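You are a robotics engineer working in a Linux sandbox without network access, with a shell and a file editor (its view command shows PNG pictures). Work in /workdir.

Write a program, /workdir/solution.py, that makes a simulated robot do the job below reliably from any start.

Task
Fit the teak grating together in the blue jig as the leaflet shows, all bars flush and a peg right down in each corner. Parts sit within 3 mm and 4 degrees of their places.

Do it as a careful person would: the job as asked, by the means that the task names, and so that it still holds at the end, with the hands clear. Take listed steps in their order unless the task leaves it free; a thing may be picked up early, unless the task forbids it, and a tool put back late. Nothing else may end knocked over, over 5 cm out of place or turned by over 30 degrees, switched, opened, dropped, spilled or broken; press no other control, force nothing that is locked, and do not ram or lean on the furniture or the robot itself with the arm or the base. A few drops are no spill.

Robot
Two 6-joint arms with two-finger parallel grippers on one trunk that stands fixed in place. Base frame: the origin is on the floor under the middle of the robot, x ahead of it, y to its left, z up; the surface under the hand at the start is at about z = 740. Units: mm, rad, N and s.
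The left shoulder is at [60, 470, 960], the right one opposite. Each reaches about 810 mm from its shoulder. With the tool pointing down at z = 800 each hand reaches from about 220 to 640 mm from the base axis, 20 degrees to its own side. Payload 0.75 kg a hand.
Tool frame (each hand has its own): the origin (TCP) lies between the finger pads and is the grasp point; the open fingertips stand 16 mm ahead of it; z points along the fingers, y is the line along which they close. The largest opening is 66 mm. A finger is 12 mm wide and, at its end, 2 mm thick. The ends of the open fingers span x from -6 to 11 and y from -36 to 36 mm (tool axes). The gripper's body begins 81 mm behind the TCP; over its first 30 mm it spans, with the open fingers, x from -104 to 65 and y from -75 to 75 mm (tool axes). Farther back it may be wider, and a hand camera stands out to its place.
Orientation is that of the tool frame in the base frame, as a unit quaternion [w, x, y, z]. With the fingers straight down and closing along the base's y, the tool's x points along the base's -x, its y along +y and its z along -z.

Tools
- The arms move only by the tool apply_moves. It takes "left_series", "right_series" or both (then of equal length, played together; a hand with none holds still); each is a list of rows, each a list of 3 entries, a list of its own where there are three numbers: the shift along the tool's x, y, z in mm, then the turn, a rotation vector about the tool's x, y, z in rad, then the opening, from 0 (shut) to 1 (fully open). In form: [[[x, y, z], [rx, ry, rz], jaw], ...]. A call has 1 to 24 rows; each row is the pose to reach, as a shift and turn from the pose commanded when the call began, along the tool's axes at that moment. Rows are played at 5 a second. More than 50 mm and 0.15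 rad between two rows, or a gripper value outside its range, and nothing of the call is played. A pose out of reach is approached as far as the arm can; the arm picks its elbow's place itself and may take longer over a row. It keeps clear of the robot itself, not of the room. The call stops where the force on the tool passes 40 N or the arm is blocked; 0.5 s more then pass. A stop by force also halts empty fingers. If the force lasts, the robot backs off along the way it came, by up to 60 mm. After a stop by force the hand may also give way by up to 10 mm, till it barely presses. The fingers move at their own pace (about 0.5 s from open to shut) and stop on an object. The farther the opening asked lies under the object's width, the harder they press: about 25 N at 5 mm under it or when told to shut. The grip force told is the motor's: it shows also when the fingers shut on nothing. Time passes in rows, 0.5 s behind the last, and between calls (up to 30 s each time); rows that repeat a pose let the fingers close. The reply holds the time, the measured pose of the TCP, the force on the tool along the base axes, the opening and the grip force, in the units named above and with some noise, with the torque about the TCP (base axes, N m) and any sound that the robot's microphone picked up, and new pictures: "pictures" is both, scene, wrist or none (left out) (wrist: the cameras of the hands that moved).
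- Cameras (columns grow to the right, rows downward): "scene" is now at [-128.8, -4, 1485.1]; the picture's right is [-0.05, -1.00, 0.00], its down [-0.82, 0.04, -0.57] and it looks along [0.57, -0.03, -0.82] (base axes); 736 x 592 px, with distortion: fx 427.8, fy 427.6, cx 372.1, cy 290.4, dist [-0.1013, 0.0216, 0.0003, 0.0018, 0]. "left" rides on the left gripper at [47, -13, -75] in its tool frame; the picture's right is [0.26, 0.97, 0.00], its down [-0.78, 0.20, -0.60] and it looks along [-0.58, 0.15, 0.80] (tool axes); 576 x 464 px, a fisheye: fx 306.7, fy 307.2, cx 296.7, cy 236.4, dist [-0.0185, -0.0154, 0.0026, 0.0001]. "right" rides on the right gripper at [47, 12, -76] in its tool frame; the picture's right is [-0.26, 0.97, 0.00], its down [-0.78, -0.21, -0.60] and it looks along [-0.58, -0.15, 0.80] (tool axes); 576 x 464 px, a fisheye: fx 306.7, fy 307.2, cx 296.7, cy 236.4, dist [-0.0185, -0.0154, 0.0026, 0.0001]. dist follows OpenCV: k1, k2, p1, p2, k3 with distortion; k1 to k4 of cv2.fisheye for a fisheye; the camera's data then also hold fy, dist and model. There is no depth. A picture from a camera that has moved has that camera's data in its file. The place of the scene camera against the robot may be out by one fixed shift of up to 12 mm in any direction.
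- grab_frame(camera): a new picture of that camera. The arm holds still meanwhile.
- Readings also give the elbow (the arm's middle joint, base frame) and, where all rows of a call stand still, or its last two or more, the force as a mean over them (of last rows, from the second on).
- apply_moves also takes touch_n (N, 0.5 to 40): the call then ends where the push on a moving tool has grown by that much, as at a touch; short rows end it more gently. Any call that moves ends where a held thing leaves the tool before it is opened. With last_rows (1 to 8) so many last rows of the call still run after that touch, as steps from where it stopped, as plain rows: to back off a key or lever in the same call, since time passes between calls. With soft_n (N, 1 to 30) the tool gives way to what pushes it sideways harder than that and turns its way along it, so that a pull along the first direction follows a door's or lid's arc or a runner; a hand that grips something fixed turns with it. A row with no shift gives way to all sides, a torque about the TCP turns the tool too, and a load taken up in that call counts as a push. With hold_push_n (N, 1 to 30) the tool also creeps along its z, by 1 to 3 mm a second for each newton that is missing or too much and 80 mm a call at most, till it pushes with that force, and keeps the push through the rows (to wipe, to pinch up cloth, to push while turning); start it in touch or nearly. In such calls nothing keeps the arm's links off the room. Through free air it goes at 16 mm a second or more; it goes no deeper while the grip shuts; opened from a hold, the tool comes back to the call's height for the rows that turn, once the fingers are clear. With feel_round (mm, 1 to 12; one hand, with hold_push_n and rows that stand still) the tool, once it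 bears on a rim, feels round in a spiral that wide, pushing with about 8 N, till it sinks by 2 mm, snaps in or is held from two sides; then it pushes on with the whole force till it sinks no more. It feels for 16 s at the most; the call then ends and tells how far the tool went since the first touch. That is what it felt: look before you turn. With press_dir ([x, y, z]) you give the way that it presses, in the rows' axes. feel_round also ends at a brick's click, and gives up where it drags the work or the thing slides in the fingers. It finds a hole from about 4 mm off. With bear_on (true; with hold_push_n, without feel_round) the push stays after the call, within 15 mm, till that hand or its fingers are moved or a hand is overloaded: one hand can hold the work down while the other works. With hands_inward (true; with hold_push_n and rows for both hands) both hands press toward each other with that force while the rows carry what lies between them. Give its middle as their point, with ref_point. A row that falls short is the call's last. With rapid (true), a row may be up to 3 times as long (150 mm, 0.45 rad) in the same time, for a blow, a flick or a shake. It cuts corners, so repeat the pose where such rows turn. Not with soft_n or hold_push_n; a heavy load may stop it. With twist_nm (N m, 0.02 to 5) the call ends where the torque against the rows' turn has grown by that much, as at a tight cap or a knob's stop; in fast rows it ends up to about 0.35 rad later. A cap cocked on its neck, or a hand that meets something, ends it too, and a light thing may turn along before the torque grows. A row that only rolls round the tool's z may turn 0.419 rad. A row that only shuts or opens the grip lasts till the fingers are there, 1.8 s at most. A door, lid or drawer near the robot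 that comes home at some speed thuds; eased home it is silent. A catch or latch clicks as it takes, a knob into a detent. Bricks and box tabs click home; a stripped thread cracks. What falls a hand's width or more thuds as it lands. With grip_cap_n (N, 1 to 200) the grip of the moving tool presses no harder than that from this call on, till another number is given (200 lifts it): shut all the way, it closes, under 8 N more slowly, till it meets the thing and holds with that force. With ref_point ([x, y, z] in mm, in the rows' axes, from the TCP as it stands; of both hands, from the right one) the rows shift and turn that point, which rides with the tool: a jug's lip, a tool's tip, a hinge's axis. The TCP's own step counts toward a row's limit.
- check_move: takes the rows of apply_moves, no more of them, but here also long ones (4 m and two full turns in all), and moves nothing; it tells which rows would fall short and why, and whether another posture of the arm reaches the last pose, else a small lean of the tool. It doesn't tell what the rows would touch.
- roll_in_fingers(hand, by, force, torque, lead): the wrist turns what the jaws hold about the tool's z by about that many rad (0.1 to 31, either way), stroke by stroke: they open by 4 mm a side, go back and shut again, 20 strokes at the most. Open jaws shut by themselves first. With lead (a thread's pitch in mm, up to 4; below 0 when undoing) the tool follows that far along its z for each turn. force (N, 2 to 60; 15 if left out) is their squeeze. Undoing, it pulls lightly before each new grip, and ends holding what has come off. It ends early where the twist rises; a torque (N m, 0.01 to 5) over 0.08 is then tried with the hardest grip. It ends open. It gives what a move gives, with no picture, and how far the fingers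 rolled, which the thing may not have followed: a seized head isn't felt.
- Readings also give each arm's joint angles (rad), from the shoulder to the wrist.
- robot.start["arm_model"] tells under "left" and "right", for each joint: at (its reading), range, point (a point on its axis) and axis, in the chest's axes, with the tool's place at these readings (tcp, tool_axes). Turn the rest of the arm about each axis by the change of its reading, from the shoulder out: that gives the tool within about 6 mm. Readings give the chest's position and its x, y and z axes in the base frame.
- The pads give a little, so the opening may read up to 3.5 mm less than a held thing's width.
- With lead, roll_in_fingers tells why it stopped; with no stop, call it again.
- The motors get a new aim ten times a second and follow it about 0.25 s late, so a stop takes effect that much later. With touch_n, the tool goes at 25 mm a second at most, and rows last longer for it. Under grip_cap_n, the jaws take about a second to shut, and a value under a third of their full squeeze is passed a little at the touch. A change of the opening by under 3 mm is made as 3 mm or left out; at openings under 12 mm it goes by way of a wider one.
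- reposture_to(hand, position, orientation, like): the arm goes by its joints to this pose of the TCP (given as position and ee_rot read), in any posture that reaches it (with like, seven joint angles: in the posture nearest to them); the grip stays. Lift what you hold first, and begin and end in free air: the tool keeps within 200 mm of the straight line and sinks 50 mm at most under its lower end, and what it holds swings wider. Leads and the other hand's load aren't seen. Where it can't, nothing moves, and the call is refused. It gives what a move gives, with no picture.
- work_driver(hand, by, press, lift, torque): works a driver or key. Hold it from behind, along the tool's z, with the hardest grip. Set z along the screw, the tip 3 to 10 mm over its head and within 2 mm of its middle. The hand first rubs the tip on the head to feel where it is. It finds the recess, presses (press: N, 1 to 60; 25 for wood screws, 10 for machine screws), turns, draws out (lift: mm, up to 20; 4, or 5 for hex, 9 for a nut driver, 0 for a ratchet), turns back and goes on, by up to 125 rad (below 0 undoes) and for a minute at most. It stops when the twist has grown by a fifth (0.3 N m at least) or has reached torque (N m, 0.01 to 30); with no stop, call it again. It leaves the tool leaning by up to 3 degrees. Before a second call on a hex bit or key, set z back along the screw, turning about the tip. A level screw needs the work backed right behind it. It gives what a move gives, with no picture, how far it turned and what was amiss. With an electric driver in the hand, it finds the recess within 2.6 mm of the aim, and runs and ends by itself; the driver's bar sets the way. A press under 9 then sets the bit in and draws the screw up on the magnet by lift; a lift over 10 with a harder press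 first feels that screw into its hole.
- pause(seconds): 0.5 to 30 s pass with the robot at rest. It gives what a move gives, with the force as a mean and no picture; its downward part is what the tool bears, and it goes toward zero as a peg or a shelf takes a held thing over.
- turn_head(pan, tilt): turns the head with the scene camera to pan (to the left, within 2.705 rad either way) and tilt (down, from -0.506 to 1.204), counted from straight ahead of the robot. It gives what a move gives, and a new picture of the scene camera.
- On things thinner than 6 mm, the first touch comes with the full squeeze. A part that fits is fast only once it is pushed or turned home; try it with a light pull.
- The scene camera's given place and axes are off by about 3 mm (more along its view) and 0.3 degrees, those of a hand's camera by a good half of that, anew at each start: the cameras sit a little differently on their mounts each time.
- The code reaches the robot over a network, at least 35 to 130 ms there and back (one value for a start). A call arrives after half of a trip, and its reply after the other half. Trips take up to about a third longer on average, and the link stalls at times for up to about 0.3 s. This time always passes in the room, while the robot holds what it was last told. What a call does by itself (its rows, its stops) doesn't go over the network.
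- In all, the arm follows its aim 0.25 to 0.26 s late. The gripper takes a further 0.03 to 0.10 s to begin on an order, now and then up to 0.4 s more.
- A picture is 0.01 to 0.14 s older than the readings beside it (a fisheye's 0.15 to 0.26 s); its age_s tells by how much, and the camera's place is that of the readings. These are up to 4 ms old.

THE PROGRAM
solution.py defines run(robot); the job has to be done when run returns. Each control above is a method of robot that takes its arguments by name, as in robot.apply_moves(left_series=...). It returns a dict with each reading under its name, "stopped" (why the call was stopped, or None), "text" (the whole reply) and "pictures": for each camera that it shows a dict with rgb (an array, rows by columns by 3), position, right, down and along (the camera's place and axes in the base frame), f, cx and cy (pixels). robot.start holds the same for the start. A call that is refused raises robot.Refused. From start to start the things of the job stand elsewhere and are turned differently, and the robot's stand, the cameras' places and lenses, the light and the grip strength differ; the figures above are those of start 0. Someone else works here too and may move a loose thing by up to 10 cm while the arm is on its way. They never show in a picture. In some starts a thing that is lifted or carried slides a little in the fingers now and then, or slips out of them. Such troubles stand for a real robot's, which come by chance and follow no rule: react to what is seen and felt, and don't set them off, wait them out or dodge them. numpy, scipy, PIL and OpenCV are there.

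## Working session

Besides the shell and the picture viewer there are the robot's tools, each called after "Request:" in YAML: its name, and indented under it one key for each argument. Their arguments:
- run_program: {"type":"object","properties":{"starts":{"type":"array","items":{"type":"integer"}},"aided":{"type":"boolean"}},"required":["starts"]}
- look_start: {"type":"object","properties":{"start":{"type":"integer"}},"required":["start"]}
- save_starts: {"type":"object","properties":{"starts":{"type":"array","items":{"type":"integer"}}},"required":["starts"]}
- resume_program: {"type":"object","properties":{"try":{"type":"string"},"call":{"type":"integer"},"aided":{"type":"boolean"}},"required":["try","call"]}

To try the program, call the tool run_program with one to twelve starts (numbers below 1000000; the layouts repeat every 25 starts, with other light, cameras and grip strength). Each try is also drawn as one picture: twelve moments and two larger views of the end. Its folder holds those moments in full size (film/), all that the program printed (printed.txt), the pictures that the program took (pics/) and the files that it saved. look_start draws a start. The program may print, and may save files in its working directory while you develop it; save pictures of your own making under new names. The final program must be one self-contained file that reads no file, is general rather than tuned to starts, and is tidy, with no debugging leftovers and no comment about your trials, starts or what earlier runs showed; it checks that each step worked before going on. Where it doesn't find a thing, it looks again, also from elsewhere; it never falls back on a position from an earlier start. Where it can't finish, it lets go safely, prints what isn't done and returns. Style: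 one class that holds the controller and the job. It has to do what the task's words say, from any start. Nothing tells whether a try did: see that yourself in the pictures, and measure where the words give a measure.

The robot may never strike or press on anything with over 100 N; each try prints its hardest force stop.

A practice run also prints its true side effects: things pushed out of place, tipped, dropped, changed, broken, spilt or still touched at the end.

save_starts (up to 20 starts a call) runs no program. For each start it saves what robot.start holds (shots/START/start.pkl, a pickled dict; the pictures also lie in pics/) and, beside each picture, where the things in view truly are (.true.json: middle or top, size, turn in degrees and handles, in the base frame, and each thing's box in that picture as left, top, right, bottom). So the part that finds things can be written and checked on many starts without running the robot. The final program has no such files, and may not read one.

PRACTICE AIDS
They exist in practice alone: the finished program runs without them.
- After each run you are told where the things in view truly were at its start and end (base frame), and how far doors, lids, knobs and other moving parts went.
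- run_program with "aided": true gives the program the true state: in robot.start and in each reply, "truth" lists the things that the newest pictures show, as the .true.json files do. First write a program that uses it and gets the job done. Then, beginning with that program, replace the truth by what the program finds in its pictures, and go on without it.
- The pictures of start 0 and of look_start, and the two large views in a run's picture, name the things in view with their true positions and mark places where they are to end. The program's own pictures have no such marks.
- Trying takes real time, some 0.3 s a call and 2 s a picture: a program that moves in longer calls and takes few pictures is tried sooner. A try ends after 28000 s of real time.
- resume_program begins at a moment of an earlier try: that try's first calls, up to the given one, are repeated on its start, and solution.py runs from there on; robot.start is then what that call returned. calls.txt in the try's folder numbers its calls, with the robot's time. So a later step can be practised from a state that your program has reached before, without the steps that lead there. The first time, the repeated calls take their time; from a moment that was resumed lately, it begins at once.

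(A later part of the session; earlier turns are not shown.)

```bash
cd /workdir && cat src/e_arm.py src/d_zgrips.py
```

```text
# ---------------------------------------------------------------------------- the job

# How far above its place a part first meets what guides it.
ENGAGEMENT = {"long frame rail": 8, "long bearer": 8, "short frame rail": 10, "cross slat": 10, "peg": 20}
TOLERANCE = 2.5  # a part counts as fitted if no corner of it is seen farther from its place
MOST_TRIES = 14  # legs and fresh starts for one part
DRAG_PRESS = 10.0  # the soft arm is sent this far into a part to press on it with a few newtons
FREE_FALL = 5.0  # a peg is let go this far above its seat
# Offsets, away from the shoulder and across that, for attempts to seat a part. Between two
# series the part is measured anew over the bare table.
SEAT_OFFSETS = (((0, 0), (-0.7, 0)), ((0, 0), (1.2, 0), (-1.8, 0)), ((0, 1.8), (0, -1.8), (2.5, 0), (-3, 0)))
# How far a held part can lie from its intended grip: shift and turn in the tool frame.
GRIP_SPREAD = np.array([3, 0.4, 3, 0.008, 0.05, 0.008])
JAW_PLAY = np.array([40, 0.6, 25, 0.02, 0.8, 0.02])
# Views of the jig and the pegs: aim ahead of and aside from the jig, yaw, pitch, height.
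SURVEY = ((-40, 0, 0, 0.05, 150), (-110, 150, 0.8, -0.25, 150), (0, 60, 0.7, 0.3, 85),
          (-40, 0, -0.8, 0.3, 85), (-160, 50, -0.7, -0.3, 140))
CLOSE_VIEWS = ((0.9, 0, 90), (-0.9, 0, 90), (0, 0.25, 150), (0, -0.25, 150))  # yaw, pitch, height
# Routes through free air, the flattest first: rise, retreat toward the shoulder, lead.
ARCHES = ((0, 0, 0.3), (25, 0, 0.3), (25, 50, 0.3), (60, 30, 0.3), (25, 110, 0.3), (20, 50, 0), (70, 110, 0.3),
          (40, 120, 0), (40, 180, 0.3), (120, 60, 0.3), (80, 0, 0), (120, 180, 0.3), (100, 100, 0), (60, -60, 0.3))
CLEARANCE = 18.0
HEAD_POSES = (None, (0, 0.9), (0.4, 0.9), (-0.4, 0.9))


class GratingJob:
    """The arms' controller and the job."""

    def __init__(self, robot):
        self.robot = robot
        self.arms = [Record(name=name, side=side, jaw=FULL_OPENING, command=None, held=None,
                            lag=np.zeros((2, 6)), mount=from_twist(CAMERA_MOUNT[name]),
                            errors=np.zeros(len(CALIBRATION_SPREAD)), sightings=[],
                            covariance=np.diag(CALIBRATION_SPREAD ** 2), correction=np.eye(4))
                     for name, side in (("left", 1), ("right", -1))]
        self.jig = self.area = self.last_seen = None
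        self.loose, self.fitted, self.vacated, self.leaflet = [], [], [], []
        self.read(robot.start)

    # ------------------------------------------------------------------------ moving

    def read(self, reply):
        self.reply = reply
        for arm in self.arms:
            w, x, y, z = reply[arm.name + "_ee_rot"]
            pose = shift(*reply[arm.name + "_position"])
            pose[:3, :3] = Rotation.from_quat([x, y, z, w]).as_matrix()
            arm.q, arm.opening = backward(arm.side, pose), reply[arm.name + "_width"]

    @staticmethod
    def tool(arm, q=None):
        """Where the tool truly is, or would be at the readings q."""
        return arm.correction @ true_forward(arm.side, arm.q if q is None else q, arm.errors)

    @staticmethod
    def joints_for(arm, pose):
        return true_backward(arm.side, inverse(arm.correction) @ pose, arm.errors)

    def other(self, arm):
        return self.arms[arm is self.arms[0]]

    def reset_command(self, arm):
        """Makes the commanded pose known again, just where the arm stands."""
        arm.command = np.clip(arm.q + resting_lag(arm.q), JOINT_LOW, JOINT_HIGH)
        pose = forward(arm.side, arm.command)
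        x, y, z, w = Rotation.from_matrix(pose[:3, :3]).as_quat().tolist()
        self.read(self.robot.reposture_to(hand=arm.name, position=pose[:3, 3].tolist(),
                                          orientation=[w, x, y, z],
                                          like=self.reply[arm.name + "_joint angles"]))

    def play(self, arm, commands, picture=False):
        """Commands the joints through these angles; False if the arm was stopped or held off."""
        rows, last = [], arm.command
        for command in (np.clip(q, JOINT_LOW, JOINT_HIGH) for q in commands):
            probe = difference(forward(arm.side, last + (command - last) / 10), forward(arm.side, last))
            count = int(max(np.linalg.norm(probe[:3]) / 4.0, np.linalg.norm(probe[3:]) / 0.012,
                            abs(command - last).max() / 0.16)) + 1
            rows += list(np.linspace(last, command, count + 1)[1:])
            last = command
        rows += [last] * (3 if picture else 1)
        while rows:
            batch, rows = rows[:24], rows[24:]
            origin = inverse(forward(arm.side, arm.command))
            twists = [to_twist(origin @ forward(arm.side, q)).tolist() for q in batch]
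            series = [[twist[:3], twist[3:], arm.jaw / FULL_OPENING] for twist in twists]
            self.read(self.robot.apply_moves(**{arm.name + "_series": series},
                                             pictures="wrist" if picture and not rows else "none"))
            arm.command = batch[-1]
            astray = difference(forward(arm.side, arm.q + resting_lag(arm.q)), forward(arm.side, arm.command))
            stopped = self.reply["stopped"] or np.linalg.norm(astray * np.repeat([1, 300], 3)) > 45
            if stopped:
                self.reset_command(arm)
            if arm.held:
                arm.held.pose = self.tool(arm) @ arm.grip
                if arm.opening < arm.hold.width - 5:
                    arm.held = None
                    raise RuntimeError("it slipped out of the fingers")
            if stopped:
                return False
        return True

    def follow(self, arm, path, learn=True, **how):
        """Takes the joints' readings along the path, leading each joint by its friction."""
        commands, here = [], arm.q
        for q in path:
            moving, rising = abs(q - here) > 0.001, (q > here).astype(int)
            lag = np.where(moving, (friction_lag(q) + arm.lag)[rising, range(6)], resting_lag(q))
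            if not commands and abs(here + lag - arm.command).max() > 0.015:
                commands.append(here + lag)
            commands.append(np.where(moving, q, here) + lag)
            here = np.where(moving, q, here)
        done = self.play(arm, commands, **how)
        short = np.clip(here - arm.q, -0.008, 0.008)
        arm.lag[rising[moving], moving] += 0.4 * learn * short[moving]
        return done

    def obstacles(self, without=None):
        return ROBOT_BODY + self.leaflet + boxes_of(self.scene(without))

    def travel(self, arm, goal, **how):
        """Moves through free air, by the flattest route that keeps hand and load clear."""
        arm.correction = np.eye(4)
        start, boxes = self.tool(arm), self.obstacles(arm.held)
        points = np.r_[finger_points(arm.opening), HAND_BODY]
        if arm.held:
            points = np.r_[points, carry(arm.grip, cage(-arm.held.model.half, arm.held.model.half, 15))]
        best, least = None, np.inf
        for arch in ARCHES:
            path = np.array([arm.q] + [self.joints_for(arm, pose) for pose in route(arm.side, start, goal, *arch)])
            reached = np.clip(path, JOINT_LOW, JOINT_HIGH)
            rooms = np.array([gaps(carry(self.tool(arm, q), points), boxes).min() for q in reached])
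            ramp = 4 * np.arange(len(rooms)) - 8
            cramp = (np.minimum(np.minimum(rooms[0] + ramp, rooms[-1] + ramp[::-1]), CLEARANCE) - rooms).max()
            jump, beyond = abs(np.diff(reached, axis=0)).max(), abs(path - reached)[1:].max()
            fault = max(cramp, 0) + 100 * max(beyond - 0.02, 0) + 5 * max(jump - 0.5, 0)
            if fault < least and cramp < CLEARANCE - 4 and jump < 4:
                best, least = reached[1:], fault
            if least == 0:
                break
        if best is None:
            raise RuntimeError("there is no free way for the arm")
        arm.lag[:] = 0
        if not self.follow(arm, best, **how):
            raise RuntimeError("the arm was stopped on its way")

    def park(self, arm):
        pose = shift(300, 480 * arm.side, 1020) @ hand_down(0)
        if np.linalg.norm(self.tool(arm)[:3, 3] - pose[:3, 3]) > 50:
            self.travel(arm, pose)

    # ------------------------------------------------------------------------ seeing

    def scene(self, without=None):
        return [item for item in [self.jig] + self.fitted + self.loose if item and item is not without]

    def hand_view(self, arm):
        """A picture from the arm at rest, posed by the arm's readings."""
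        if arm.name not in self.reply.get("pictures", {}):
            self.play(arm, [], picture=True)
        view = make_view(self.reply["pictures"][arm.name])
        view.pose = self.tool(arm) @ arm.mount
        return view

    @staticmethod
    def camera_model(arm, q):
        return lambda errors: true_forward(arm.side, q, errors) @ arm.mount

    def camera_freedom(self, arm, view):
        """How far the camera may lie from where the calibration has it."""
        slope = jacobian(self.camera_model(arm, arm.q), arm.errors)
        return freedom(view, slope @ arm.covariance @ slope.T + np.diag(POSE_SPREAD ** 2),
                       shift(*view.pose[:3, 3]))

    def calibrate(self, arm):
        """Fits the arm's errors to all its sightings of the jig."""
        for _ in range(3):
            normal = np.diag(CALIBRATION_SPREAD ** -2)
            pull = -normal @ arm.errors
            for q, pose, weight in arm.sightings:
                camera = self.camera_model(arm, q)
                slope = jacobian(camera, arm.errors)
                normal = normal + slope.T @ weight @ slope
                pull = pull + slope.T @ weight @ difference(pose, camera(arm.errors))
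            arm.covariance = np.linalg.inv(normal)
            arm.errors = arm.errors + arm.covariance @ pull

    def sight_jig(self, arm):
        """Finds the camera's pose from the jig and adds that to the calibration."""
        view = self.hand_view(arm)
        guess = view.pose
        for tilt in ((0, 0), (0.08, 0), (-0.08, 0), (0, 0.08), (0, -0.08)):
            view.pose = guess @ from_twist([0, 0, 0, *tilt, 0])
            reaches = (10, 6, 4, 3) if len(arm.sightings) > 2 else (30, 24, 16, 12, 8, 5, 3, 3)
            information = fit([view], self.scene(), [self.jig], [self.camera_freedom(arm, view)], reaches)
            if self.jig.met > 80 and agreement(self.jig) > 0.6:
                spread = np.linalg.inv(information + 1e-6 * np.eye(6)) + np.diag(POSE_SPREAD ** 2)
                arm.sightings.append((arm.q, view.pose, np.linalg.inv(spread)))
                self.calibrate(arm)
                return view
        return None

    def viewpoint(self, arm, target, yaw, pitch, height):
        """A tool pose in reach whose camera looks at the target; yaw counts from the arm's line."""
        outward = unit((target - shoulder(arm.side)) * [1, 1, 0])
        pose = hand_down(heading(outward) + yaw, pitch)
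        camera = pose @ arm.mount
        pose[:3, 3] = target - camera[:3, 3] + (height + camera[2, 3]) * camera[:3, 2] / camera[2, 2]
        points, boxes = np.r_[finger_points(FULL_OPENING), HAND_BODY], self.obstacles()
        for back in sorted(range(-200, 400, 10), key=abs):
            option = shift(*-back * outward) @ pose
            if slack(self.joints_for(arm, option)) > 0.1 and gaps(carry(option, points), boxes).min() > 15:
                return option
        return None

# ---------------------------------------------------------------------------- grips

TIP = shift(3.5, 0, FINGER_TIP)
TIP_CORNER = shift(8.4, 0, FINGER_TIP)  # the lowest point of a hand that is pitched forward
LEANS = [0.0] + [s * lean for lean in (0.18, 0.34, 0.45) for s in (1, -1)]


def grip(hand, width, play, cost, face=np.eye(4), leans=(0.0,)):
    """face: the level frame, in the part, of the side it is taken from. hand: the fingertips' pose
    in that frame. play: the open fingers' room on either side."""
    return Record(pose=face @ hand @ inverse(TIP), face=face, width=width, cost=cost, leans=leans,
                  openings=(width + 2 * play, width + 5), leeway=0)


def grips_for(kind, rolls):
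    """The ways to hold a part, for a bar while it lies in these rolls; pitching the hand gains reach."""
    half = MODELS[kind].half
    if kind == "peg":
        grips = [grip(shift(z=half[2] - 9) @ hand_down(0, pitch), 2 * PEG_RADIUS, 7, 3 * abs(pitch - 0.2))
                 for pitch in (0.2, 0.35, 0.5, 0.65, 0.78, -0.78)]
        return grips + [grip(shift(x=2.5) @ hand_down(0, np.pi / 2), 2 * PEG_RADIUS, 7, 2)]
    offsets = [(100, 0.3), (50, 0), (0, 0.5)] if half[0] > 100 else [(50, 0), (0, 1.5)]
    grips = [grip(shift(10 * pitch - offset, 0, 0.5 + 1.5 * pitch) @ hand_down(0, pitch),
                  2 * half[1 + roll % 2], 6, cost + 2 * pitch,
                  turn(0, -roll * np.pi / 2) @ turn(2, yaw) @ shift(z=half[2 - roll % 2] - 10), LEANS)
             for roll in rolls for yaw in (0, np.pi)[:1 + roll % 2]
             for offset, cost in offsets for pitch in (0.05, 0.25, 0.45, 0.62, 0.75)]
    if half[0] > 100:
        grips += [grip(shift(offset, 3 * np.sin(pitch), 2 + 5 * np.sin(pitch)) @ hand_down(np.pi / 2, pitch),
                       31.2, 4.5, 4 + abs(offset) / 100 + 2 * pitch)
                  for offset in (-100, -50, 0, 50, 100) for pitch in (0.2, 0.45, 0.65, 0.8, 0.9)]
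    return grips


def leaning(hold, lean):
    """The tool's pose in a bar that it takes with the hand leant over sideways.

    The lower finger reaches well down the bar's side; the jaws then roll the bar into line.
    """
    pivot = hold.face @ shift(y=-np.sign(lean) * hold.width / 2)
    return pivot @ shift(z=-min(12 * abs(lean), 4.5)) @ turn(0, lean) @ inverse(pivot) @ hold.pose


def roll_of(part):
    """By how many quarter turns a bar lies rolled over, either way."""
    return 0 if part.kind == "peg" else round(abs(heading(part.pose[2, [2, 1]])) / (np.pi / 2))


def tipping(kind, plane, roll):
    """A bar on its edge, halfway to lying on the plane in that roll; the hand holds it from +y."""
    edge = plane @ shift(y=-MODELS[kind].half[1 + roll % 2])
    return edge @ turn(0, np.pi / 4) @ inverse(edge) @ lying(kind, plane, roll)


def likenesses(kind):
    """The turns that leave a part looking the same."""
    if kind != "peg":
        return [np.eye(4), turn(2, np.pi)]
    return [turn(0, flip) @ turn(2, spin) for flip in (0, np.pi) for spin in np.arange(24) * np.pi / 12]


def distance_from(part, place):
    """How far the worst corner of the part lies from where it would in its place."""
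    half = part.model.half * ([0, 0, 1] if part.kind == "peg" else 1)
    corners = np.array(list(product((-1, 1), repeat=3))) * half
    return min(np.linalg.norm(carry(part.pose @ like, corners) - carry(place, corners), axis=1).max()
               for like in likenesses(part.kind))


def ends(kind):
    """The points of a part that decide whether it goes into its place."""
    length, _, height = MODELS[kind].half
    if kind == "peg":
        return np.array([[0, 0, -height]])
    return np.array([[15 - length, 0, 0], [length - 15, 0, 0]])
```

```bash
cd /workdir && cat src/c_vision.py src/b_parts.py
```

```text
# ---------------------------------------------------------------------------- pictures

POSE_SPREAD = np.array([0.7, 0.7, 0.7, 0.003, 0.003, 0.003])  # of a calibrated hand camera
COARSE, MEDIUM, FINE = (24, 16, 10, 6, 4, 3), (12, 8, 5, 3, 3), (6, 4, 3)  # pixels to seek edges in


def make_view(picture):
    """A picture with its lens and pose, and how far each pixel lies from the black robot."""
    rgb = picture["rgb"].astype(np.float32)
    smooth = cv2.GaussianBlur(rgb, (0, 0), 1.2)
    red, green, blue = np.moveaxis(smooth, 2, 0)
    value = smooth.max(2)
    dark = (value < 0.36 * np.percentile(value, 85)) & (red < 1.22 * green + 2) & (blue < 1.45 * red + 4)
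    dark = cv2.morphologyEx(dark.astype(np.uint8), cv2.MORPH_OPEN, np.ones((7, 7), np.uint8))
    pose = shift(*picture["position"])
    axes = np.array([picture["right"], picture["down"], picture["along"]], float).T
    pose[:3, :3] = Rotation.from_matrix(axes).as_matrix()
    return Record(rgb=rgb, pose=pose, fisheye=picture["model"] == "fisheye",
                  focal=np.array([picture["f"], picture["fy"]]), dist=np.array(picture["dist"], float),
                  centre=np.array([picture["cx"], picture["cy"]]),
                  clear=cv2.distanceTransform(np.pad(1 - dark, 1), cv2.DIST_L2, 3)[1:-1, 1:-1])


def project(view, points):
    """Pixels of points in the base frame; what lies behind the camera lands far outside."""
    local, k = carry(inverse(view.pose), points), view.dist
    if view.fisheye:
        radius = np.maximum(np.hypot(local[..., 0], local[..., 1]), 1e-9)
        angle = np.arctan2(radius, local[..., 2])
        bent = angle * np.polyval([*k[::-1], 1], np.minimum(angle ** 2, 2))
        return local[..., :2] * (bent / radius)[..., None] * view.focal + view.centre
    x, y = np.moveaxis(local[..., :2] / np.maximum(local[..., 2:], 1e-3), -1, 0)
    r2 = np.minimum(x * x + y * y, 3)
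    gain = np.polyval([k[4], k[1], k[0], 1], r2)
    return np.stack([x * gain + 2 * k[2] * x * y + k[3] * (r2 + 2 * x * x),
                     y * gain + 2 * k[3] * x * y + k[2] * (r2 + 2 * y * y)], -1) * view.focal + view.centre


def rays(view, pixels):
    """Directions in the base frame through a list of pixels."""
    flat = (pixels - view.centre) / view.focal
    if view.fisheye:
        angle = bent = np.linalg.norm(flat, axis=1, keepdims=True)
        for _ in range(6):
            angle = bent / np.polyval([*view.dist[::-1], 1], np.minimum(angle ** 2, 2))
        local = np.c_[unit(flat) * np.sin(angle), np.cos(angle)]
    else:
        flat = cv2.undistortPoints(flat[:, None], np.eye(3), view.dist)[:, 0]
        local = unit(np.c_[flat, np.ones(len(flat))])
    return local @ view.pose[:3, :3].T


def sample(image, pixels):
    """The image at a two-dimensional array of pixels; zero outside it."""
    return cv2.remap(image, np.clip(pixels, -9, 9999).astype(np.float32), None, cv2.INTER_LINEAR)


def chroma(rgb):
    logs = np.log(rgb + 6)
    return logs[..., ::2] - logs[..., 1:2]


def cast(scene, origin, directions):
    """Range, material, index and levelness of what each ray meets first; else the pale table."""
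    nearest, level = np.full(len(directions), np.inf), np.ones(len(directions))
    material, index = np.full(len(directions), PALE), np.full(len(directions), -1)
    for i, item in enumerate(scene):
        axes = item.pose[:3, :3] @ item.model.axes.T
        slabs = item.model.slabs - (origin - item.pose[:3, 3]) @ axes
        rate = 1 / (directions @ axes + 1e-12)
        a, b = slabs[:, 0].min(0) * rate, slabs[:, 1].max(0) * rate
        near = np.flatnonzero(np.maximum(np.minimum(a, b).max(1), 0) < np.maximum(a, b).min(1))
        a, b = slabs[:, 0] * rate[near, None], slabs[:, 1] * rate[near, None]
        faces = np.minimum(a, b)
        enter, leave = faces.max(2), np.maximum(a, b).min(2)
        enter[(enter >= leave) | (enter <= 0)] = np.inf
        hit = np.flatnonzero(enter.min(1) < nearest[near])
        ray, first = near[hit], enter[hit].argmin(1)
        nearest[ray], material[ray], index[ray] = enter[hit, first], item.model.materials[first], i
        level[ray] = abs(axes[2, faces[hit, first].argmax(1)])
    return nearest, material, index, level


def outline(view, scene, item, spacing, shading=True):
    """Points on the item's edges where the camera should see another material or a side in shade."""
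    shape, eye = item.model, carry(inverse(item.pose), view.pose[:3, 3])
    facing = np.einsum("ejk,ek->ej", shape.normals, eye - shape.edges[:, 0]) > 0
    upward, shading = shape.normals @ item.pose[2, :3], shading and shape.materials[0] == TEAK
    crease = shading & facing.all(1) & (upward.max(1) > 0.6) & (upward.min(1) < 0.4)
    outward = (shape.normals * np.where(crease[:, None] & (upward > 0.6), -1, 1)[..., None]).sum(1)
    edge = np.flatnonzero((facing[:, 0] != facing[:, 1]) | crease)
    a, b = shape.edges[edge, 0], shape.edges[edge, 1]
    closest = np.linalg.norm(np.array([a, b, (a + b) / 2]) - eye, axis=2).min(0)
    counts = np.round(np.linalg.norm(b - a, axis=1) / closest * view.focal[0] / spacing).astype(int)
    if not counts.any():
        return None
    edge, a, b = (np.repeat(values, counts, 0) for values in (edge, a, b))
    local = a + (b - a) * np.concatenate([(np.arange(n) + 0.5) / n for n in counts if n])[:, None]
    pixel, ahead, outside = project(view, carry(item.pose, np.array(
        [local, local + 0.5 * unit(b - a), local + 0.3 * outward[edge]])))
    normal = unit((ahead - pixel)[:, ::-1] * [1, -1])
    normal *= np.sign(((outside - pixel) * normal).sum(1))[:, None]
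    distance = np.linalg.norm(local - eye, axis=1)
    own, spans = shape.edge_material[edge], (local @ shape.axes.T)[:, None]
    within = ((spans > shape.slabs[:, 0] - 0.01) & (spans < shape.slabs[:, 1] + 0.01)).all(2)
    seam = (within & (shape.materials == own[:, None])).sum(1) > 1
    keep = ~seam & (sample(view.clear, pixel[None])[0] > 4)
    keep &= np.linalg.norm(ahead - pixel, axis=1) * distance > 0.1 * view.focal[0]
    if not keep.any():
        return None
    own, local, pixel, normal, distance = (v[keep] for v in (own, local, pixel, normal, distance))
    probes = rays(view, np.concatenate([pixel + step * normal for step in (2.2, 3.8, -2.2)]))
    ranges, material, index, level = (v.reshape(3, -1) for v in cast(scene, view.pose[:3, 3], probes))
    me = [other is item for other in scene].index(True)
    shaded = shading & (material[0] == own) & (level[:2].max(0) < 0.4) & (level[2] > 0.6)
    keep = (shaded | (material[0] != own)) & (material[1] == material[0]) & (material[2] == own) & (index[2] == me)
    keep &= (ranges[0] > distance - np.where(index[0] == me, 8, 2)) & (ranges[2] > distance - 25)
    if not keep.any():
        return None
    contrast = CHROMA[own] - CHROMA[material[0]]
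    weights = contrast @ [[1, -1, 0], [0, -1, 1]] / ((contrast ** 2).sum(1)[:, None] + 1e-9)
    weights[shaded] = 1 / (3 * SHADE)
    return Record(view=view, item=item, local=local[keep], pixel=pixel[keep], normal=normal[keep],
                  weights=weights[keep], shaded=shaded[keep], lit=level[2, keep] > 0.6)


def steepest(profiles):
    """Where each profile rises most, in samples from its middle."""
    rise = np.diff(profiles, axis=1)
    rise = np.maximum(rise - 0.25 * rise.max(1, keepdims=True), 0) + 1e-9
    return rise @ (np.arange(rise.shape[1]) - (rise.shape[1] - 1) / 2) / rise.sum(1)


def seek_edges(contour, reach):
    """Looks across each contour point for the expected change of colour."""
    view, steps, rows = contour.view, np.arange(-reach - 4, reach + 5), np.arange(len(contour.pixel))
    lines = contour.pixel[:, None] + steps[:, None] * contour.normal[:, None]
    along = (contour.normal[:, ::-1] * [-1, 1])[:, None]
    colours = sum(sample(view.rgb, lines + k * along) for k in (-1.2, 0, 1.2)) / 3
    free = sample(view.clear, lines) > 2
    likeness = np.einsum("nsk,nk->ns", np.log(colours + 6), contour.weights)

    def at(values, k):
        return values[:, 4 + k:len(steps) - 4 + k]
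    change = sum(at(likeness, -k) - at(likeness, k) for k in (1, 2, 3)) / 3
    change *= at(free, -3) & at(free, 0) & at(free, 3)
    best = (np.minimum(change, 1 + 0.2 * change) * (1 - 0.35 * (steps[4:-4] / reach) ** 2)).argmax(1)
    near = colours[rows[:, None], best[:, None] + np.arange(1, 8)]
    inner, outer = unit(near[:, :2].mean(1)), unit(near[:, -2:].mean(1))
    alike = (inner * outer).sum(1)[:, None]
    telling = np.where(contour.lit[:, None], outer * alike - inner, outer - inner * alike)
    telling[contour.shaded] = -inner[contour.shaded]
    offset = best - reach + steepest(np.einsum("nsk,nk->ns", near, telling))
    contour.found = (change[rows, best] > 0.33) & (best > 0) & (best < 2 * reach)
    contour.seen = contour.pixel + contour.normal * offset[:, None]


def misfit(view, points, normals, seen):
    """Pixel error across each edge, and its change with a move of the edge's point."""
    pixels = project(view, points + np.r_[np.zeros((1, 3)), 0.05 * np.eye(3)][:, None])
    across = (pixels * normals).sum(2)
    return (seen * normals).sum(1) - across[0], (across[1:] - across[0]).T / 0.05


def twist_gradient(frame, points, gradient):
    """Turns a gradient for moves of points into one for a twist of the frame they ride on."""
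    gradient = gradient @ frame[:3, :3]
    return np.c_[gradient, np.cross(carry(inverse(frame), points), gradient)]


def freedom(item, spread, frame=None):
    """Lets a fit move the item (or the view) by a twist of the frame, with that prior spread."""
    covariance = np.diag(np.square(spread)) if np.ndim(spread) == 1 else spread
    return Record(item=item, start=item.pose, frame=item.pose if frame is None else frame,
                  prior=np.linalg.inv(covariance + 1e-10 * np.eye(6)), twist=np.zeros(6))


def resting(item, slide, spin):
    """The freedom of a thing that rests on a level surface."""
    return freedom(item, [slide, slide, 0, 0, 0, spin], shift(*item.pose[:3, 3]))


def fit(views, scene, items, freedoms, reaches):
    """Moves what is free until the items' outlines lie on the pictures' edges.

    Each item is told how many of its contour points are in sight and how many were met.
    Returns the information that the pictures hold on the twists.
    """
    twists = np.concatenate([free.twist for free in freedoms])
    prior = np.zeros((len(twists), len(twists)))
    for k, free in enumerate(freedoms):
        prior[6 * k:6 * k + 6, 6 * k:6 * k + 6] = free.prior
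    information = 0 * prior
    for reach in reaches:
        contours = [outline(view, scene, item, 4 if reach < 6 else 6, reach <= 12)
                    for view in views for item in items]
        contours = [contour for contour in contours if contour]
        for contour in contours:
            seek_edges(contour, reach)
        for sharpness in (1, 1.5, 2.5):
            scale = max(0.5, reach / 3 / sharpness)
            information, pull = 0 * prior, -prior @ twists
            for item in items:
                item.in_sight = item.met = 0
            for contour in contours:
                view, points = contour.view, carry(contour.item.pose, contour.local)
                error, gradient = misfit(view, points, contour.normal, contour.seen)
                rows = np.zeros((len(error), len(twists)))
                for k, free in enumerate(freedoms):
                    if free.item is view or free.item is contour.item:
                        rows[:, 6 * k:6 * k + 6] = twist_gradient(
                            free.frame, points, -gradient if free.item is view else gradient)
                weight = contour.found / (1 + (error / scale) ** 2) ** 2 / (2 * scale) ** 2
                information += rows.T @ (rows * weight[:, None])
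                pull += rows.T @ (weight * error)
                contour.item.in_sight += len(error)
                contour.item.met += int((contour.found & (abs(error) < 1.3)).sum())
            twists += np.linalg.solve(information + prior, pull)
            for free, twist in zip(freedoms, twists.reshape(-1, 6)):
                free.item.pose = free.frame @ from_twist(twist) @ inverse(free.frame) @ free.start
    return information


def refine(views, known, free, reaches):
    """Fits one thing to several pictures, each of whose cameras may be a little out."""
    views = [Record(**vars(view)) for view in views]
    cameras = [freedom(view, 1.5 * POSE_SPREAD) for view in views] if len(views) > 1 else []
    fit(views, known + [free.item], [free.item], [free] + cameras, reaches)
    return free.item


def agreement(item):
    """Share of the item's expected contour that the last fit met."""
    return item.met / (item.in_sight + 5)


def fit_mount(picture, nominal, opening):
    """The hand camera's pose in the tool frame, from the outline of the open fingers."""
    view, lines = make_view(picture), []
    for s in (-1, 1):
        far, near = np.array([[x, s * (opening / 2 + 0.07), FINGER_TIP] for x in (-1.43, 8.4)])
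        lines += [(far, [-0.356, 0.097 * s, -1], 2, 26, [-1, -3 * s, 0]),
                  (far, [1, 0, 0], 2, 8, [0, -s, 1]),
                  (near + [0, 2.09 * s, 0], [0.2, 0.432 * s, -1], 2, 26, [1, s, 0.5])]
    points, tangents, outward = np.concatenate(
        [[[start + t * np.array(way), way, out] for t in np.linspace(first, last, 8)]
         for start, way, first, last, out in lines]).transpose(1, 0, 2)
    grey, rows = view.rgb.mean(2), np.arange(len(points))
    prior, twist = np.diag([1.5 ** -2] * 3 + [0.003 ** -2] * 3), np.zeros(6)
    view.pose = nominal
    for reach in (20, 16, 12, 8, 6, 4, 3, 3):
        pixel, ahead, outside = project(view, np.array(
            [points, points + 0.3 * tangents, points + 0.2 * outward]))
        normal = unit((ahead - pixel)[:, ::-1] * [1, -1])
        normal *= np.sign(((outside - pixel) * normal).sum(1))[:, None]
        shades = sample(grey, pixel[:, None] + np.arange(-reach - 3, reach + 4)[:, None] * normal[:, None])
        rise = np.log((shades[:, 5:-1] + 10) / (shades[:, 1:-5] + 10))
        best = rise.argmax(1)
        offset = best - reach + steepest(shades[rows[:, None], best[:, None] + np.arange(7)])
        error, gradient = misfit(view, points, normal, pixel + normal * offset[:, None])
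        gradient = twist_gradient(nominal, points, -gradient)
        weight = 4 * (rise.max(1) > 0.6) / (1 + (error / max(0.5, reach / 3)) ** 2) ** 2
        twist += np.linalg.solve(gradient.T @ (gradient * weight[:, None]) + prior,
                                 gradient.T @ (weight * error) - prior @ twist)
        view.pose = nominal @ from_twist(twist)
    return view.pose, np.mean(abs(error) < 1)


# ---------------------------------------------------------------------------- the parts

TABLE, PLATE, BAR_HEIGHT, PEG_LENGTH, PEG_RADIUS = 740.0, 12.0, 20.0, 30.0, 5.0
PALE, BLUE, TEAK, OAK = range(4)
# log(red / green) and log(blue / green) of each material
CHROMA = np.array([[0.06, -0.21], [-0.26, 0.28], [0.45, -0.36], [0.2, -0.42]])
SHADE = 0.6  # log of how much brighter a top is than a side


def solid(rings):
    """Edges of a convex solid through stacked rings of corners, with their faces' normals."""
    corners, n, top = np.concatenate(rings).astype(float), len(rings[0]), len(rings) - 1
    faces = [list(range(n))[::-1], list(range(top * n, top * n + n))]
    faces += [[k + i, k + (i + 1) % n, k + n + (i + 1) % n, k + n + i]
              for k in range(0, top * n, n) for i in range(n)]
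    sides = {}
    for face in faces:
        a, b, c, d = corners[face[:4]]
        for edge in zip(face, face[1:] + face[:1]):
            sides.setdefault(tuple(sorted(edge)), []).append(unit(np.cross(c - a, d - b)))
    return corners[np.array(list(sides))], np.array(list(sides.values()))


def block(centre, half, bottom, top, chamfer=(0.0, 0.0)):
    def ring(z, inset):
        return [[*(np.add(centre, np.subtract(half, inset) * corner)), z]
                for corner in ((-1, -1), (1, -1), (1, 1), (-1, 1))]
    return solid([ring(bottom, 0), ring(top - max(*chamfer, 0.5), 0), ring(top, chamfer)])


def model(solids, materials, axes=np.eye(3)):
    """A part made of solids; each is also bounded by slabs along the axes, for ray casting."""
    spans = [edges.reshape(-1, 3) @ axes.T for edges, _ in solids]
    return Record(edges=np.concatenate([edges for edges, _ in solids]),
                  normals=np.concatenate([normals for _, normals in solids]),
                  edge_material=np.repeat(materials, [len(edges) for edges, _ in solids]),
                  materials=np.array(materials), axes=axes,
                  slabs=np.array([[span.min(0), span.max(0)] for span in spans]))


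def jig_model():
    """The plate, long along x, with its fences and guide blocks, and the peg rack before it."""
    guides = [((154.3 * s, 0), (8, 96)) for s in (-1, 1)]
    guides += [((100 * s, 104.3 * t), (25, 8)) for s in (-1, 1) for t in (-1, 1)]
    guides += [((100 * s, 50 * t), (11, 15.7)) for s in (-1, 1) for t in (-1, 0, 1)]
    solids = [block((0, 0), (166, 116), 0, PLATE), block((0, 168), (100, 14), 0, PLATE)]
    solids += [block(*guide, PLATE, PLATE + 8, (2, 2)) for guide in guides]
    return model(solids, [BLUE] + [PALE] * (len(solids) - 1))


def bar_model(length, width):
    """Along x. Long bars have their teeth up, short ones down."""
    reach, up = (100, 1) if length > 200 else (50, -1)
    solids = [block((0, 0), (length / 2, width / 2), -BAR_HEIGHT / 2, 0)]
    solids += [block((x, 0), (15.6, width / 2), 0, BAR_HEIGHT / 2, (1.3, 0))
               for x in range(-reach, reach + 1, 50)]
    flip = np.array([1, up, up])
    bar = model([(edges * flip, normals * flip) for edges, normals in solids], [TEAK] * len(solids))
    bar.half = np.array([length, width, BAR_HEIGHT]) / 2
    return bar


def peg_model():
    """Along z."""
    angles = np.arange(16) * np.pi / 8
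    around = np.c_[np.cos(angles), np.sin(angles), 0 * angles]
    rings = [around * (PEG_RADIUS - inset) + [0, 0, end * (PEG_LENGTH / 2 - back)]
             for end, inset, back in ((-1, 1, 0), (-1, 0, 1), (1, 0, 1), (1, 1, 0))]
    peg = model([solid(rings)], [OAK], np.r_[around[:8], [[0, 0, 1]]])
    peg.half = np.array([PEG_RADIUS, PEG_RADIUS, PEG_LENGTH / 2])
    return peg


MODELS = {"jig": jig_model(), "peg": peg_model(),
          "long frame rail": bar_model(292, 30), "long bearer": bar_model(292, 18),
          "short frame rail": bar_model(192, 30), "cross slat": bar_model(192, 18)}


def thing(kind, pose):
    return Record(kind=kind, model=MODELS[kind], pose=pose)


def lying(kind, plane, roll):
    """Pose of a bar that lies on the plane, rolled from upright by so many quarter turns."""
    rolled = turn(0, roll * np.pi / 2)
    return plane @ shift(z=abs(rolled[2, :3]) @ MODELS[kind].half) @ rolled


def leaflet_steps():
    """Kind and pose in the jig of every part, in the order of assembly."""
    level, across = PLATE + BAR_HEIGHT / 2, turn(2, np.pi / 2)
    steps = [("long frame rail", shift(0, y, level)) for y in (-81, 81)]
    steps += [("long bearer", shift(0, y, level)) for y in (-25, 25)]
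    steps += [("short frame rail", shift(x, 0, level) @ across) for x in (131, -131)]
    steps += [("cross slat", shift(x, 0, level) @ across) for x in (75, 25, -25, -75)]
    return steps + [("peg", shift(x, y, PLATE + PEG_LENGTH / 2))
                    for y in (-81, 81) for x in (131, -131)]
```

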